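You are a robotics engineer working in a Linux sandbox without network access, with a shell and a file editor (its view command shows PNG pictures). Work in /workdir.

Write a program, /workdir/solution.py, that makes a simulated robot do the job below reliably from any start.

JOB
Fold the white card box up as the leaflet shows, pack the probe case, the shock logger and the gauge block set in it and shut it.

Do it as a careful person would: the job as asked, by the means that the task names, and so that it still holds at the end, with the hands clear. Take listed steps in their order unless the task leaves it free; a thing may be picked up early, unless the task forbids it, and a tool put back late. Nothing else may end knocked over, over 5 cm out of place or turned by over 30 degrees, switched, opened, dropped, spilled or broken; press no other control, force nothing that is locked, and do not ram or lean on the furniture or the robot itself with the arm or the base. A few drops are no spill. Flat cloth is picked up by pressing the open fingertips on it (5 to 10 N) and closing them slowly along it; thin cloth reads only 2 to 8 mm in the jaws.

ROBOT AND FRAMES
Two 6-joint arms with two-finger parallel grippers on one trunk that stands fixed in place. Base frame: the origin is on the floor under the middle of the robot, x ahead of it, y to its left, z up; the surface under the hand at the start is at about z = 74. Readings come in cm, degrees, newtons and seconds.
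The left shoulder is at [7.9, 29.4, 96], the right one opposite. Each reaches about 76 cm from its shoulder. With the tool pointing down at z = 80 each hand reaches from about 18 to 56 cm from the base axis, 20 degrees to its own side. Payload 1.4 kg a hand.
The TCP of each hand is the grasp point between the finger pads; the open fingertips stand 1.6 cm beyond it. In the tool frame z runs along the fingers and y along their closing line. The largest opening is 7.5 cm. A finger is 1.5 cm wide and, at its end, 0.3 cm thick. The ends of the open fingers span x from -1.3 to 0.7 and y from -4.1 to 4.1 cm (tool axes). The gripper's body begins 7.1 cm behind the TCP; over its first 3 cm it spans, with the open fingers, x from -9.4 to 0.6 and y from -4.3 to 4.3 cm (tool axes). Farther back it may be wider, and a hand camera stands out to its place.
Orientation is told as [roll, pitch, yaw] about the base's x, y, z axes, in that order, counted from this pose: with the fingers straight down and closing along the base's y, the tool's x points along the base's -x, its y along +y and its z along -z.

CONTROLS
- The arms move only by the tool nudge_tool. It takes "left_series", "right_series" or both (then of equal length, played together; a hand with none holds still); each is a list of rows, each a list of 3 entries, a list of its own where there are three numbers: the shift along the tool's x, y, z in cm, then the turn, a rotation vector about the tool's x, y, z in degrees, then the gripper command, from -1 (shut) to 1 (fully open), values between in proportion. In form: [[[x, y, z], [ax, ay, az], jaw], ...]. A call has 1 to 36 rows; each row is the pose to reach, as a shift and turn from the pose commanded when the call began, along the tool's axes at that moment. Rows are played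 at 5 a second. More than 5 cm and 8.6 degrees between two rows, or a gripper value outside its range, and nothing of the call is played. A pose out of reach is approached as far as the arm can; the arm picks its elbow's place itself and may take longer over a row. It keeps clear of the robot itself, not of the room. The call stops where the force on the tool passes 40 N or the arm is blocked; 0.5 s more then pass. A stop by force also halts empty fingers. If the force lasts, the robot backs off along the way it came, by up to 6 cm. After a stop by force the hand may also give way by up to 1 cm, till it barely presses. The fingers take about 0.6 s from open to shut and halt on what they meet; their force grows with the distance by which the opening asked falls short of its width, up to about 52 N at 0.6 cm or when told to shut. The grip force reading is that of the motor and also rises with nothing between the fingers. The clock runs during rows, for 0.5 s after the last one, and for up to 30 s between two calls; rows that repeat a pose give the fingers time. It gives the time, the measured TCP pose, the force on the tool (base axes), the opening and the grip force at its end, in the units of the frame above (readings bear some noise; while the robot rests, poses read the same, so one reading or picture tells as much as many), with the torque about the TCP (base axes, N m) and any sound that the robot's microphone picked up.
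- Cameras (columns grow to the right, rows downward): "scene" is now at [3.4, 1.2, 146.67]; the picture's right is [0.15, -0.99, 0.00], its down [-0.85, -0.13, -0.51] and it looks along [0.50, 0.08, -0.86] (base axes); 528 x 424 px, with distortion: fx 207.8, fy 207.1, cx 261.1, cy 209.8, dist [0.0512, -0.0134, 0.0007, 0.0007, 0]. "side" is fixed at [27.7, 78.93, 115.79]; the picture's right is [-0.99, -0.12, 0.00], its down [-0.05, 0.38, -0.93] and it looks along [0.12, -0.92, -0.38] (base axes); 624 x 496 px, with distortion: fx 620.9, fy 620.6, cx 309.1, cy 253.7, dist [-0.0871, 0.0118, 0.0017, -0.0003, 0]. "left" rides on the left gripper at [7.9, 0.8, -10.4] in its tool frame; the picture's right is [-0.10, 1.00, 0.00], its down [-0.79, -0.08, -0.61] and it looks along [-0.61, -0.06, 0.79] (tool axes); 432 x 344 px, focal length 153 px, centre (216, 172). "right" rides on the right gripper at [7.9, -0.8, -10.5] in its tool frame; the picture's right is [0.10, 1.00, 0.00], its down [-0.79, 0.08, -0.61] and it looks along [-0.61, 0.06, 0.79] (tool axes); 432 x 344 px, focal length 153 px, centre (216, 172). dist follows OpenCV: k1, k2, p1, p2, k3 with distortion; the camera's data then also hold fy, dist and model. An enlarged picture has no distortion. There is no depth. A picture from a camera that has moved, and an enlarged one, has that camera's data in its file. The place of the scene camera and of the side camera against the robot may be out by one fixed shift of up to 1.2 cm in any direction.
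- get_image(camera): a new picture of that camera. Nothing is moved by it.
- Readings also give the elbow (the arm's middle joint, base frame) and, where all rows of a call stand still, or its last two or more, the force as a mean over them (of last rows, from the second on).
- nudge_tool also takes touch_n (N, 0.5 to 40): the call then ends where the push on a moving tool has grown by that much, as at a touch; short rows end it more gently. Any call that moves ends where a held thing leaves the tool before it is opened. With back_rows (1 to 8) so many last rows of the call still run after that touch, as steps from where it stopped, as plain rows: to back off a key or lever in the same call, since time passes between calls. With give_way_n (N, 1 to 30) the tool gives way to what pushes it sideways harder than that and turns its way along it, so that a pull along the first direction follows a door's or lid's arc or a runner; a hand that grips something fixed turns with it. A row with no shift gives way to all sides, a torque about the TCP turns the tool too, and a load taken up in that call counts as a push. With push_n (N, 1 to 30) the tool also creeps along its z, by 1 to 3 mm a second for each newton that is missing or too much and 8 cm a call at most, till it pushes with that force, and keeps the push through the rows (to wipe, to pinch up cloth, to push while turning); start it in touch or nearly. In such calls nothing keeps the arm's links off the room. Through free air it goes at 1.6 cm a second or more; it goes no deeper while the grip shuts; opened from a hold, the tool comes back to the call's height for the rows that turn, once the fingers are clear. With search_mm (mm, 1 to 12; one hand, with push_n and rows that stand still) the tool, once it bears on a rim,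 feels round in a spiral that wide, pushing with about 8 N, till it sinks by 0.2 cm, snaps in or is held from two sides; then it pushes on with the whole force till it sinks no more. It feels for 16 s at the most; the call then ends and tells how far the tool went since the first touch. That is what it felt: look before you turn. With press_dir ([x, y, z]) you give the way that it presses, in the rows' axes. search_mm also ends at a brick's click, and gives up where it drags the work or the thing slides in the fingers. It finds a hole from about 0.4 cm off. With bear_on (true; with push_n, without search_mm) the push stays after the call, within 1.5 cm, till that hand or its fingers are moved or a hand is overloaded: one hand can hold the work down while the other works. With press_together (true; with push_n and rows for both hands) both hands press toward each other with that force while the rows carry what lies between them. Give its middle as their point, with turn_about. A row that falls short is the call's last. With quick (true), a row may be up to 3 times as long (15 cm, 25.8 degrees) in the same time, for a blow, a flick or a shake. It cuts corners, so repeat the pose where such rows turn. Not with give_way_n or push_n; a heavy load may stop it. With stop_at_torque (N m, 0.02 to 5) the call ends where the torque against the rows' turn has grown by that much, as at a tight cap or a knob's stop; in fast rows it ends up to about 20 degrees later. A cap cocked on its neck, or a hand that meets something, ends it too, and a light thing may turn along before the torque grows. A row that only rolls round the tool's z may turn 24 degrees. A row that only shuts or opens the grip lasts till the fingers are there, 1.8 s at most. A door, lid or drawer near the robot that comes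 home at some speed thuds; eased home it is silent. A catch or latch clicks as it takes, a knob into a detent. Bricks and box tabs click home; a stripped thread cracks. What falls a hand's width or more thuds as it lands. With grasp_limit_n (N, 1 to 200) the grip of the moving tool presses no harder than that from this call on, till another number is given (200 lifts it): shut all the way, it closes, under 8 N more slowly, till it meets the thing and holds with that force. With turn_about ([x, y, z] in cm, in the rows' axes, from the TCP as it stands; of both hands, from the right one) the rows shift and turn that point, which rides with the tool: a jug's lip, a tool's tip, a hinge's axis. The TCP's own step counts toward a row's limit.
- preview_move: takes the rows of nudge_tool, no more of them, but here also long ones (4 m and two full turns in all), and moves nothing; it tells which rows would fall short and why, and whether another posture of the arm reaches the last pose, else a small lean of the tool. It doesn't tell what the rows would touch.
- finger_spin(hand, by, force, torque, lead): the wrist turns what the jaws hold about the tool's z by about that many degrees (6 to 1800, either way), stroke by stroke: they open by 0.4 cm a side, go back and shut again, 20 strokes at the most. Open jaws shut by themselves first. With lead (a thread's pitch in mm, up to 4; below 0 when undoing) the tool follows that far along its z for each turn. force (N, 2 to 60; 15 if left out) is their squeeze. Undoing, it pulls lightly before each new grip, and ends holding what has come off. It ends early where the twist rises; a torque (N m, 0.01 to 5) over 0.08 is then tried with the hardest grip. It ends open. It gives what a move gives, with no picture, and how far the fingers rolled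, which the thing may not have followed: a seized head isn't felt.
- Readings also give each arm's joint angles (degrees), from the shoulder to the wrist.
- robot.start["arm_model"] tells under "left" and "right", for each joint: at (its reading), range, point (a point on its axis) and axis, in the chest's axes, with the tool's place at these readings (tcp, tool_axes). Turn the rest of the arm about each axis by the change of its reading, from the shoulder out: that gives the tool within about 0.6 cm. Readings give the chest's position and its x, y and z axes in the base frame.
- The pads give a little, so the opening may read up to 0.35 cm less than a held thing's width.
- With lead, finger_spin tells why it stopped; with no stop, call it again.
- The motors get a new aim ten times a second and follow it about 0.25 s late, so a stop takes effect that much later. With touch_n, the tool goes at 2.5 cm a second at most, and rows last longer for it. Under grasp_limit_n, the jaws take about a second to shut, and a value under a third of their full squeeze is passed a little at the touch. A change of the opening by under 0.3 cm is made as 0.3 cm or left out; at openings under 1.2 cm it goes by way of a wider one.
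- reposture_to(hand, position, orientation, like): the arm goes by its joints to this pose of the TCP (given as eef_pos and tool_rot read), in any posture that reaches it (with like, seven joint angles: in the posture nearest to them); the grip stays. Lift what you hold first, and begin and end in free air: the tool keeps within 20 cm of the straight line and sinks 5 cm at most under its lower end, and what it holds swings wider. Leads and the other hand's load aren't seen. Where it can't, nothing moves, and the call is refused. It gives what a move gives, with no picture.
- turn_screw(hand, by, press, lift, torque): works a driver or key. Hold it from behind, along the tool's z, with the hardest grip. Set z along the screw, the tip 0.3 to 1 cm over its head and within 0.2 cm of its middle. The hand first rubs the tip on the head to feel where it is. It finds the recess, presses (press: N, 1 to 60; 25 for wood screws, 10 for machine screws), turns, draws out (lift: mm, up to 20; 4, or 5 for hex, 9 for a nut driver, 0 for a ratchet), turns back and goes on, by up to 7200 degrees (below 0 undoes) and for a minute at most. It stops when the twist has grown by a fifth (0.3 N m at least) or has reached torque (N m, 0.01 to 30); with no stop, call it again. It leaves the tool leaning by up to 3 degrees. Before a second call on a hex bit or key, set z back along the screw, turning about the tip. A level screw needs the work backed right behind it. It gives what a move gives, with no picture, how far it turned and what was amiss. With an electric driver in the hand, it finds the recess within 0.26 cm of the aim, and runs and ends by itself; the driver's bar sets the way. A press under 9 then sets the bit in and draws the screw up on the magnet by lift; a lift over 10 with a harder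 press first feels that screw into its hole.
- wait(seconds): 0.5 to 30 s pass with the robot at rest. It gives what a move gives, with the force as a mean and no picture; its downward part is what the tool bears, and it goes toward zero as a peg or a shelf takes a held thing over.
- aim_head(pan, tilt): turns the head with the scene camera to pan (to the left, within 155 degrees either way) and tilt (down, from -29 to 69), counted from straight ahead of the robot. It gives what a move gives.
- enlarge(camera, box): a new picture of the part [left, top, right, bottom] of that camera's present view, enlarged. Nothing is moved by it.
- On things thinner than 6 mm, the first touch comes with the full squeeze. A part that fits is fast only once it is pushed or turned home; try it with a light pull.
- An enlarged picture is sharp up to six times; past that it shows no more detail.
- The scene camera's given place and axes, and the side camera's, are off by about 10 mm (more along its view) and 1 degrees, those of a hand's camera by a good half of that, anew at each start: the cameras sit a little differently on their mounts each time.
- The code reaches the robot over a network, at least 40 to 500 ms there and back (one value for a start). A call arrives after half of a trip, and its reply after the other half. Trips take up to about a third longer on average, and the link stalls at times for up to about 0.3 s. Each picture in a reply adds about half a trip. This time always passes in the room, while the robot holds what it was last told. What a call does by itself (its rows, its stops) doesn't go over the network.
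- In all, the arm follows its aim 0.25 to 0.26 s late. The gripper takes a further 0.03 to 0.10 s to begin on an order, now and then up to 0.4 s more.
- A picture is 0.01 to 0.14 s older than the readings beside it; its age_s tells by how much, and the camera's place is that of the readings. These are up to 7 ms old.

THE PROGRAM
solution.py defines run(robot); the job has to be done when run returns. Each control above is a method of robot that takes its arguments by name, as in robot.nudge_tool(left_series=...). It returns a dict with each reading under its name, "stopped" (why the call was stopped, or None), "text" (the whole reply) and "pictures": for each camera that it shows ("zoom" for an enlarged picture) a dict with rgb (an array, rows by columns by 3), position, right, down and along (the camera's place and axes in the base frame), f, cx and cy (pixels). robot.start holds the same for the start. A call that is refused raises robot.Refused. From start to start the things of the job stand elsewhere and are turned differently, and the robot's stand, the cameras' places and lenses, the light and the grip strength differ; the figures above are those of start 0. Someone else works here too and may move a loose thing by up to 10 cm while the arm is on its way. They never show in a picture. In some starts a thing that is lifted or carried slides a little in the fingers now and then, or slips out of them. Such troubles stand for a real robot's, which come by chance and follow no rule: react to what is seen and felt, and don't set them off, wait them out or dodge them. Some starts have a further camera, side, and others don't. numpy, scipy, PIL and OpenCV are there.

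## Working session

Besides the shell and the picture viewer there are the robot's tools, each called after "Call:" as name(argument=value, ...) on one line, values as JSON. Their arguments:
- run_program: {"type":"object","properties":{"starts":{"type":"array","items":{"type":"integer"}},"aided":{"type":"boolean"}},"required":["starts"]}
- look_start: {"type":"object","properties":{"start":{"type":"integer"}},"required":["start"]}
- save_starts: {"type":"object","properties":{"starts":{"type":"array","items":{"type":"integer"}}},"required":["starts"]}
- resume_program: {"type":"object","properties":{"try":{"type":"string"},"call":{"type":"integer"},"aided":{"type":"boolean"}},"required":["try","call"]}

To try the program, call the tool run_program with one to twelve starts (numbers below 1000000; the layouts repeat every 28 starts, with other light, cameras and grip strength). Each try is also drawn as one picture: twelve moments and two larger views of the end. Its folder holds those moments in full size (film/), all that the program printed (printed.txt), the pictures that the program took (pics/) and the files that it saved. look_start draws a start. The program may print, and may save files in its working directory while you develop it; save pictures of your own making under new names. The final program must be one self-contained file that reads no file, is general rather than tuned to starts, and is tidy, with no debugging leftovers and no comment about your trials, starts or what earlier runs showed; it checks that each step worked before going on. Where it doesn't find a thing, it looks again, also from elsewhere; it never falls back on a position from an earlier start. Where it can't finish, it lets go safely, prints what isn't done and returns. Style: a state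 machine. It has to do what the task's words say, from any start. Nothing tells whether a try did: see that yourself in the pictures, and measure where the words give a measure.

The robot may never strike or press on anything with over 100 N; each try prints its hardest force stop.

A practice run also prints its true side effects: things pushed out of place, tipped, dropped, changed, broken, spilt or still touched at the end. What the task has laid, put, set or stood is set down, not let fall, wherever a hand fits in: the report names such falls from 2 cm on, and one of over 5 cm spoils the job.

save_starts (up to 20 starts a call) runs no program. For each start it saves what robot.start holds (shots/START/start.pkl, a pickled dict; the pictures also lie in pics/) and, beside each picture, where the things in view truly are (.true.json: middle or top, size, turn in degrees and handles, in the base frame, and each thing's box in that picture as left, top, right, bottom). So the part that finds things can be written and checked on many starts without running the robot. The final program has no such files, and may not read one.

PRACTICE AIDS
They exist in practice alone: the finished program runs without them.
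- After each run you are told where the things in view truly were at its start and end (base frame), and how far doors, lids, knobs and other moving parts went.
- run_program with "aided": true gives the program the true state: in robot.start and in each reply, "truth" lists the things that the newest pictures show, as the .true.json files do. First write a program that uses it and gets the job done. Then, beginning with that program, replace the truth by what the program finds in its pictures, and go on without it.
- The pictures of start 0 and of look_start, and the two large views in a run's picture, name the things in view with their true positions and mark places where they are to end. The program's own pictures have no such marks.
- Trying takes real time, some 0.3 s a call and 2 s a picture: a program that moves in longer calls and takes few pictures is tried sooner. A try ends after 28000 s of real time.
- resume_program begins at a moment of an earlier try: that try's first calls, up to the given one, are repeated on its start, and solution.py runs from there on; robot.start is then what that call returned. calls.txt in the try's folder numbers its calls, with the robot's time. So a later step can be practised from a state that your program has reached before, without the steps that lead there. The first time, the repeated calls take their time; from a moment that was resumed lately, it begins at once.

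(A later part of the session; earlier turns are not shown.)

View /tmp/a.png

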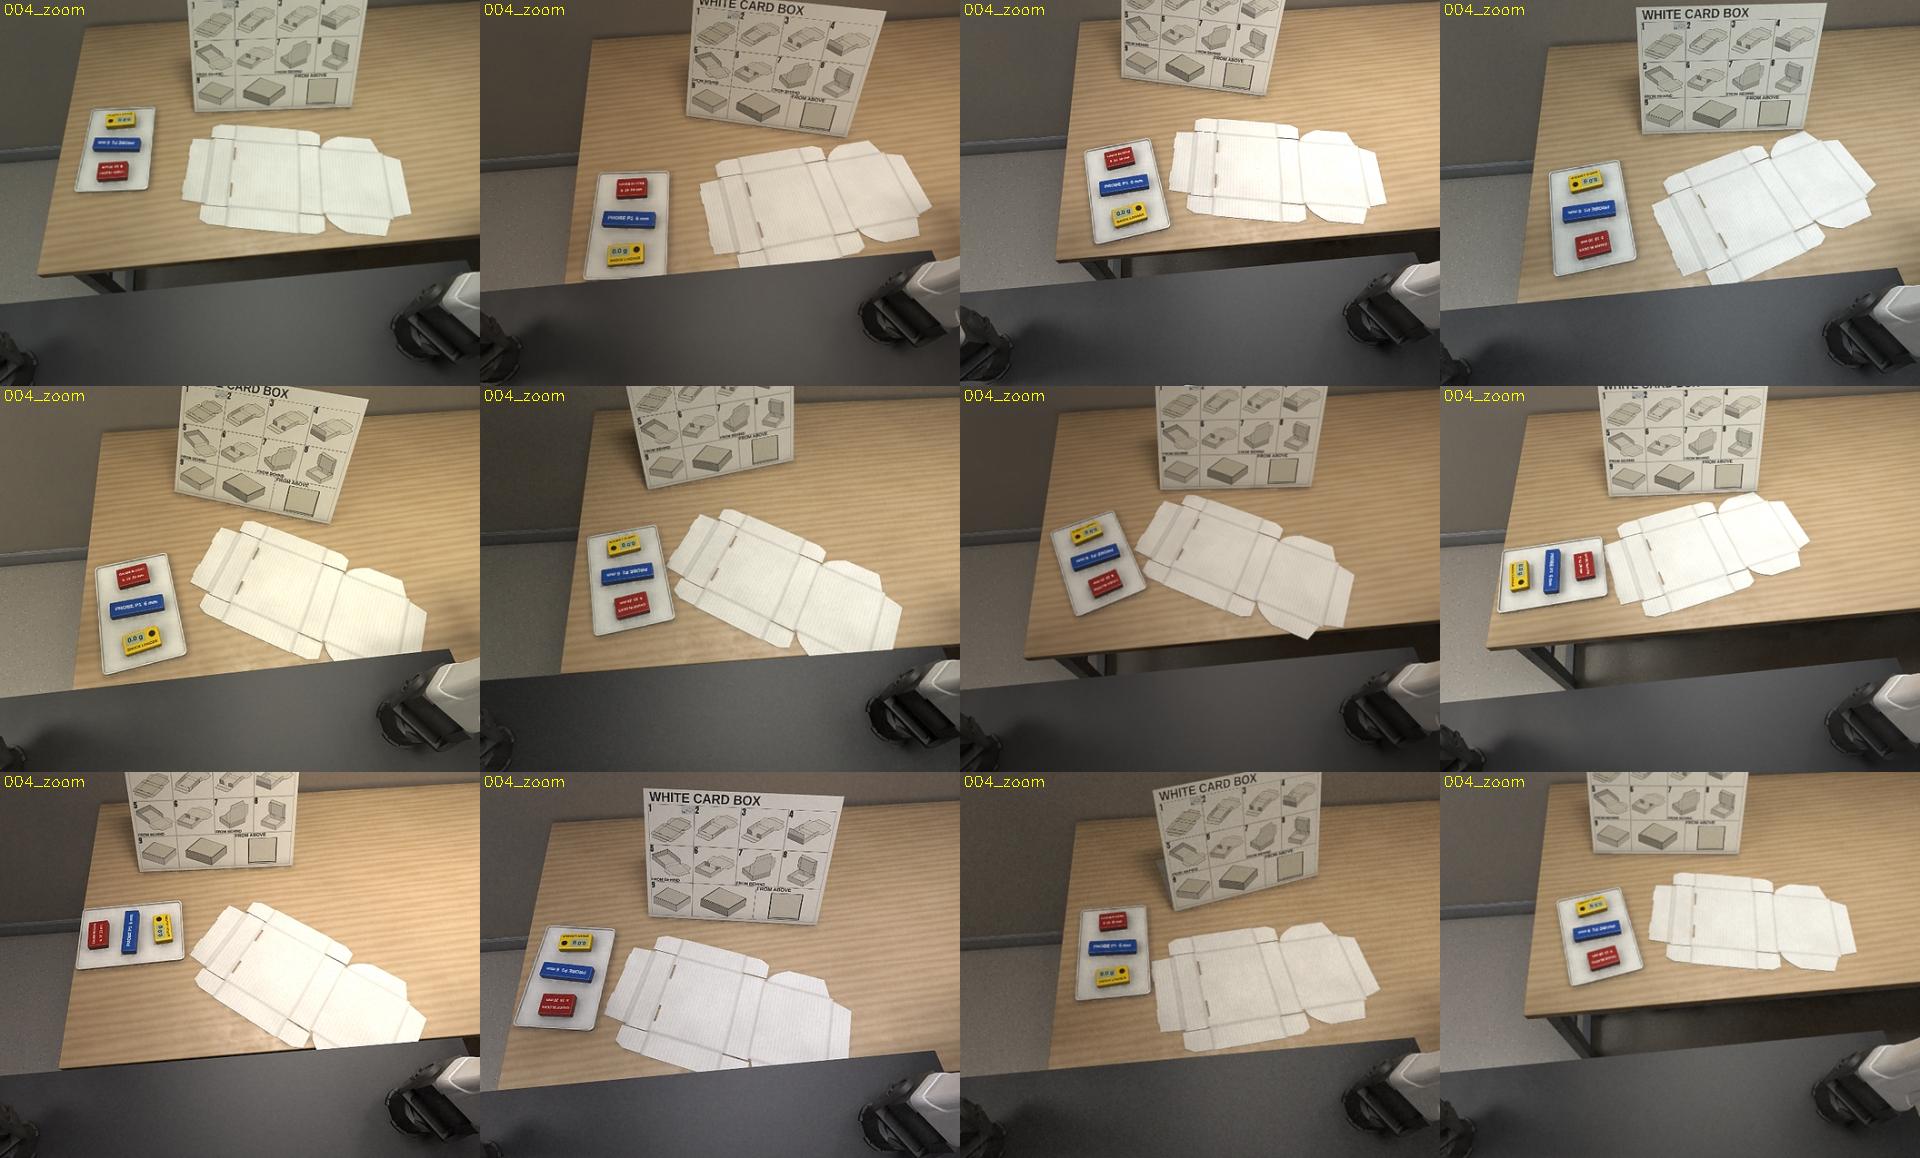

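```bash
cd /workdir
head -14 runs/079_start0/log.txt | cut -c1-110; sed -n '512,537p' runs/079_start0/calls.txt | tr '\n' ';'
```

```text
953 #488 look l m0.57/66 box 39.7 -10.4 y96 t0 (+0.5 +0.0 +0)| F=89 T=85 I=94 fl=73 s+=89 fe+=90? be+=85 w+=68
961 #491 look r m0.87/111 box 39.7 -10.5 y96 t0 (+0.6 +0.2 -1)| F=89 T=85 I=94 fl=73 s+=89 fe+=90? be+=85 w+=6
963 #493 look r m0.89/100 box 39.7 -10.5 y96 t0 (+0.7 +0.2 -1)| F=89 T=85 I=94 fl=73 s+=89 fe+=90? be+=85 w+=6
982 #500 look r m0.83/104 box 39.7 -10.5 y96 t0 (+0.8 +0.1 -1)| F=89 T=85 I=94 fl=73 s+=89 fe+=90? be+=85 w+=9
985 #502 look r m0.87/97 box 39.7 -10.5 y96 t0 (+0.8 +0.1 -1)| F=89 T=85 I=94 fl=73 s+=89 fe+=90? be+=85 w+=90
987 #504 look r m0.89/97 box 39.7 -10.5 y96 t0 (+0.8 +0.1 -1)| F=89 T=85 I=94 fl=73 s+=89 fe+=90? be+=85 w+=90
1008 #511 look r m0.64/88 box 39.7 -10.5 y95 t0 (+0.7 +0.1 +0)| F=89 T=85 I=94 fl=73 s+=89 fe+=90? be+=85 w+=9
1015 #514 look l m0.43/66 box 39.7 -10.5 y95 t0 (+0.7 +0.1 +0)| F=89 T=85 I=94 fl=73 s+=89 fe+=90 be+=85? w+=9
1022 #517 look r m0.40/85 box 39.7 -10.9 y95 t0 (+0.7 +0.5 +0)| F=90 T=85 I=96 fl=73 s+=89 fe+=90 be+=85 w+=90
1035 #522 look r m0.42/103 box 39.7 -10.9 y95 t1 (+0.7 +0.5 +0)| F=90 T=85 I=95 B=0?(9) fl=72 s+=89 fe+=90 be+
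1040 #524 look r m0.53/65 box 39.7 -10.9 y95 t0 (+0.4 +0.5 +1)| F=90 T=85 I=95 B=0?(7) fl=72 s+=89 fe+=90 be+=
   >> the left forearm leant on something, up to 6 N
   >> the left forearm leant on something, up to 6 N
   >> the left forearm leant on something, up to 5 N
512 1012.1 s nudge_tool;513 1015.4 s nudge_tool;514 1015.8 s get_image;515 1019.3 s nudge_tool;516 1022.9 s nudge_tool;517 1023.2 s get_image;518 1027.7 s nudge_tool;519 1031.2 s nudge_tool;520 1033.4 s nudge_tool;521 1035.9 s nudge_tool;522 1036.4 s get_image;523 1040.3 s nudge_tool;524 1040.6 s get_image;525 1044.0 s nudge_tool;526 1045.6 s nudge_tool;527 1047.3 s nudge_tool;528 1049.0 s nudge_tool;529 1050.5 s nudge_tool;530 1052.3 s nudge_tool;531 1053.9 s nudge_tool;532 1055.4 s nudge_tool;533 1064.2 s wait;534 1067.5 s nudge_tool;535 1070.2 s nudge_tool;536 1074.1 s nudge_tool;537 1077.7 s nudge_tool;
```

```bash
cd /workdir; ls; ls src dev; wc -l src/*
```

```text
__pycache__
dev
pics
runs
shots
solution.py
src
src_080
start0
dev:
base0.py
build.sh
l2.sh
last.sh
lib.py
ll.sh
mont.py
off.py
old_break.py
vis.py
vtest.py
x.py

src:
a_geom.py
b_blank.py
c_vision.py
d_rig.py
e_fold.py
f_lid.py
  126 src/a_geom.py
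  139 src/b_blank.py
  315 src/c_vision.py
  233 src/d_rig.py
  319 src/e_fold.py
  104 src/f_lid.py
 1236 total
```

```bash
cd /workdir; cat src/a_geom.py src/b_blank.py
```

```text
import re

import cv2
import numpy as np
from scipy.spatial.transform import Rotation

UP = np.array([0.0, 0.0, 1.0])
TOOL_DOWN = np.diag([-1.0, 1.0, -1.0])


# ---------------------------------------------------------------- geometry

def vec(*values):
    return np.array(values, float)


def unit(v):
    v = np.asarray(v, float)
    return v / np.linalg.norm(v)


def sind(a):
    return np.sin(np.radians(a))


def cosd(a):
    return np.cos(np.radians(a))


def wrap(a):
    return (a + 180.0) % 360.0 - 180.0


def rot(axis, degrees):
    x, y, z = unit(axis)
    k = np.array([[0, -z, y], [z, 0, -x], [-y, x, 0]])
    return np.eye(3) + sind(degrees) * k + (1 - cosd(degrees)) * k @ k


def rotvec(matrix):
    return Rotation.from_matrix(matrix).as_rotvec(degrees=True)


def rigid(turn=None, shift=(0, 0, 0)):
    pose = np.eye(4)
    if turn is not None:
        pose[:3, :3] = turn
    pose[:3, 3] = shift
    return pose


def turn_about(point, axis, degrees):
    turn = rot(axis, degrees)
    return rigid(turn, np.asarray(point, float) - turn @ point)


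def inverse(pose):
    return rigid(pose[:3, :3].T, -pose[:3, :3].T @ pose[:3, 3])


def apply(pose, points):
    return np.asarray(points, float) @ pose[:3, :3].T + pose[:3, 3]


def planar(x, y, z, yaw):
    return rigid(rot(UP, yaw), (x, y, z))


def blend(a, b, share):
    turn = Rotation.from_rotvec(share * rotvec(a[:3, :3].T @ b[:3, :3]), degrees=True)
    return rigid(a[:3, :3] @ turn.as_matrix(), a[:3, 3] + share * (b[:3, 3] - a[:3, 3]))


def gap(a, b):
    """Distance (cm) and angle (degrees) between two poses."""
    return np.linalg.norm(a[:3, 3] - b[:3, 3]), np.linalg.norm(rotvec(a[:3, :3].T @ b[:3, :3]))


def from_reading(position, rpy):
    return rigid(Rotation.from_euler("xyz", rpy, degrees=True).as_matrix() @ TOOL_DOWN, position)


def to_rpy(pose):
    return Rotation.from_matrix(pose[:3, :3] @ TOOL_DOWN).as_euler("xyz", degrees=True)


class Chain:
    """Kinematics of one arm, from the model that the robot gives."""

    JOINTS = [0, 1, 3, 4, 5, 6]

    def __init__(self, model, chest):
        self.zero = np.array(model["at"])[self.JOINTS]
        self.limits = np.array(model["range"])[self.JOINTS]
        self.points = apply(chest, np.array(model["point"])[self.JOINTS])
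        self.axes = np.array([chest[:3, :3] @ unit(model["axis"][j]) for j in self.JOINTS])
        u, _, v = np.linalg.svd(np.array(model["tool_axes"]).T)
        self.tool = chest @ rigid(u @ v, model["tcp"])

    def forward(self, q):
        """Tool pose, and a point and the direction of each joint's axis."""
        pose, points, axes = np.eye(4), [], []
        for point, axis, angle in zip(self.points, self.axes, q - self.zero):
            points.append(apply(pose, point))
            axes.append(pose[:3, :3] @ axis)
            pose = pose @ turn_about(point, axis, angle)
        return pose @ self.tool, np.array(points), np.array(axes)

    def solve(self, goal, q, limited=True):
        """Joint angles for a tool pose, and by how much (cm) they miss it."""
        q = np.array(q, float)
        for _ in range(40):
            pose, points, axes = self.forward(q)
            error = np.r_[goal[:3, 3] - pose[:3, 3],
                          20 * np.radians(rotvec(goal[:3, :3] @ pose[:3, :3].T))]
            if error @ error < 1e-4:
                break
            jac = np.vstack([np.cross(axes, pose[:3, 3] - points).T, 20 * axes.T])
            step = np.degrees(jac.T @ np.linalg.solve(jac @ jac.T + 0.5 * np.eye(6), error))
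            moved = q + step * min(1.0, 25 / np.abs(step).max())
            moved = np.clip(moved, *self.limits.T) if limited else moved
            if np.abs(moved - q).max() < 1e-3:
                break
            q = moved
        return q, np.linalg.norm(error)


# ---------------------------------------------------------------- the card blank
# Box frame: origin under the floor's middle, x toward the front wall, z up.

CARD = 0.3
FLOOR_X, FLOOR_Y = 8.16, 9.15
WALL = 4.9
EAR_X = 7.82
TOP_X, INNER_X, INNER_END = 13.07, 13.76, 18.3
LID_X, FLAP_X, FLAP_END = -13.06, -28.35, -32.4
WING_Y, WING_END = 8.73, 12.8


def rectangle(x0, x1, y0, y1):
    return [(x0, y0), (x1, y0), (x1, y1), (x0, y1)]


def mirrored(half):
    return half + [(x, -y) for x, y in reversed(half)]


def blank_panels():
    """name: (parent, a point on its crease, the way it extends from there, convex outlines)."""
    tab = [(INNER_END - 0.1, 3.3), (18.6, 3.5), (18.6, 6.5), (INNER_END - 0.1, 6.7)]
    panels = {
        "floor": (None, (0, 0), (1, 0), [rectangle(-FLOOR_X, FLOOR_X, -FLOOR_Y, FLOOR_Y)]),
        "front": ("floor", (FLOOR_X, 0), (1, 0), [rectangle(FLOOR_X, TOP_X, -FLOOR_Y, FLOOR_Y)]),
        "top": ("front", (TOP_X, 0), (1, 0), [rectangle(TOP_X, INNER_X, -8.7, 8.7)]),
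        "inner": ("top", (INNER_X, 0), (1, 0),
                  [mirrored([(INNER_X, 8.7), (INNER_END, 8.5)]), tab, [(x, -y) for x, y in tab]]),
        "back": ("floor", (-FLOOR_X, 0), (-1, 0), [rectangle(LID_X, -FLOOR_X, -FLOOR_Y, FLOOR_Y)]),
        "lid": ("back", (LID_X, 0), (-1, 0), [rectangle(FLAP_X, LID_X, -WING_Y, WING_Y)]),
        "flap": ("lid", (FLAP_X, 0), (-1, 0), [mirrored([(FLAP_X, 8.15), (FLAP_END, 7.0)])]),
    }
    rim = FLOOR_Y + WALL
    sided = {
        "side": ("floor", (0, FLOOR_Y), (0, 1), rectangle(-EAR_X, EAR_X, FLOOR_Y, rim)),
        "front ear": ("side", (EAR_X, 0), (1, 0),
                      [(EAR_X, 9.38), (13.7, 9.38), (13.7, 12.72), (11.6, 13.82), (EAR_X, 13.82)]),
        "back ear": ("side", (-EAR_X, 0), (-1, 0),
                     [(-EAR_X, 9.38), (-13.38, 9.38), (-13.38, 12.78), (-11.35, 13.82), (-EAR_X, 13.82)]),
        "wing": ("lid", (0, WING_Y), (0, 1),
                 [(-13.6, WING_Y), (-13.82, 9.54), (-14.35, 10.36), (-15.25, 11.17), (-16.45, 11.99),
                  (-18.0, WING_END), (-26.0, WING_END), (-27.6, WING_Y)]),
    }
    for mark, s in (("+", 1), ("-", -1)):
        for name, (parent, (px, py), (dx, dy), outline) in sided.items():
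            parent += mark if parent == "side" else ""
            panels[name + mark] = (parent, (px, s * py), (dx, s * dy), [[(x, s * y) for x, y in outline]])
    return panels


PANELS = blank_panels()
HINGES = [name for name in PANELS if name != "floor"]
SLOTS = [rectangle(7.22, 7.68, 3.2, 6.8), rectangle(7.22, 7.68, -6.8, -3.2)]


def crease(name):
    """A point on a panel's crease and the axis about which it rises, on the flat blank."""
    _, (px, py), (dx, dy), _ = PANELS[name]
    return vec(px, py, CARD / 2), vec(dy, -dx, 0)


def lineage(name):
    return [] if name == "floor" else [name] + lineage(PANELS[name][0])


def riders(name):
    return [n for n in HINGES if name in lineage(n)]


def panel_poses(angles):
    """Where each panel of the flat blank has gone in the box frame, for these crease angles."""
    poses = {"floor": np.eye(4)}
    for name in HINGES:
        poses[name] = poses[PANELS[name][0]] @ turn_about(*crease(name), angles[name])
    return poses


class Piece:
    """A convex slab of a panel, as half spaces; its cut faces are dark, its creases white."""

    def __init__(self, panel, outline):
        corners = np.array(outline, float)
        following = np.roll(corners, -1, axis=0)
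        if np.sum(corners[:, 0] * following[:, 1] - corners[:, 1] * following[:, 0]) < 0:
            corners = corners[::-1]
            following = np.roll(corners, -1, axis=0)
        self.panel, self.corners, self.following = panel, corners, following
        along = following - corners
        outward = np.c_[along[:, 1], -along[:, 0]] / np.linalg.norm(along, axis=1)[:, None]
        self.normals = np.vstack([np.c_[outward, np.zeros(len(corners))], UP, -UP])
        self.offsets = np.r_[np.sum(outward * corners, axis=1), CARD, 0.0]
        joints = [n for n in HINGES if panel in (n, PANELS[n][0])]
        folded = [any(np.abs((np.array([a, b]) - PANELS[n][1]) @ PANELS[n][2]).max() < 0.02 for n in joints)
                  for a, b in zip(corners, following)]
        self.white = np.r_[folded, True, True].astype(bool)


PIECES = [Piece(name, outline) for name, (_, _, _, outlines) in PANELS.items() for outline in outlines]
SLOT_PIECES = [Piece("floor", outline) for outline in SLOTS]


def edge_samples(spacing):
    """Points along all outlines on the flat blank: panel, point, direction of the edge."""
    names, points, ways = [], [], []
    for piece in PIECES + SLOT_PIECES:
        for a, b in zip(piece.corners, piece.following):
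            count = int(np.linalg.norm(b - a) / spacing)
            for share in (np.arange(count) + 0.5) / max(count, 1):
                names.append(piece.panel)
                points.append(np.r_[a + share * (b - a), CARD])
                ways.append(np.r_[unit(b - a), 0.0])
    return np.array(names), np.array(points), np.array(ways)


def cast(poses, origin, rays):
    """Depth at which each ray meets the card (inf if it does not) and its whiteness (nan in shade)."""
    depth, white = np.full(len(rays), np.inf), np.zeros(len(rays), np.float32)
    rays = rays.astype(np.float32)
    for piece in PIECES:
        pose = poses[piece.panel]
        start = apply(inverse(pose), origin)
        slope = (piece.normals @ pose[:3, :3].T).astype(np.float32) @ rays.T
        slope[slope == 0] = 1e-9
        reach = (piece.offsets - piece.normals @ start).astype(np.float32)[:, None] / slope
        entering = np.where(slope < 0, reach, -np.inf)
        enter = entering.max(axis=0)
        hit = np.flatnonzero((enter < np.where(slope > 0, reach, np.inf).min(axis=0))
                             & (enter > 0) & (enter < depth))
        depth[hit] = enter[hit]
        shade = piece.white & (piece.normals @ pose[2, :3] < -0.1)
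        white[hit] = np.where(shade, np.nan, piece.white)[entering[:, hit].argmax(axis=0)]
        if piece.panel == "floor":
            spot = start + enter[hit, None] * (rays[hit] @ pose[:3, :3])
            for slot in SLOT_PIECES:
                white[hit[np.all(spot @ slot.normals[:-2].T < slot.offsets[:-2], axis=1)]] = 0
    return depth, white
```

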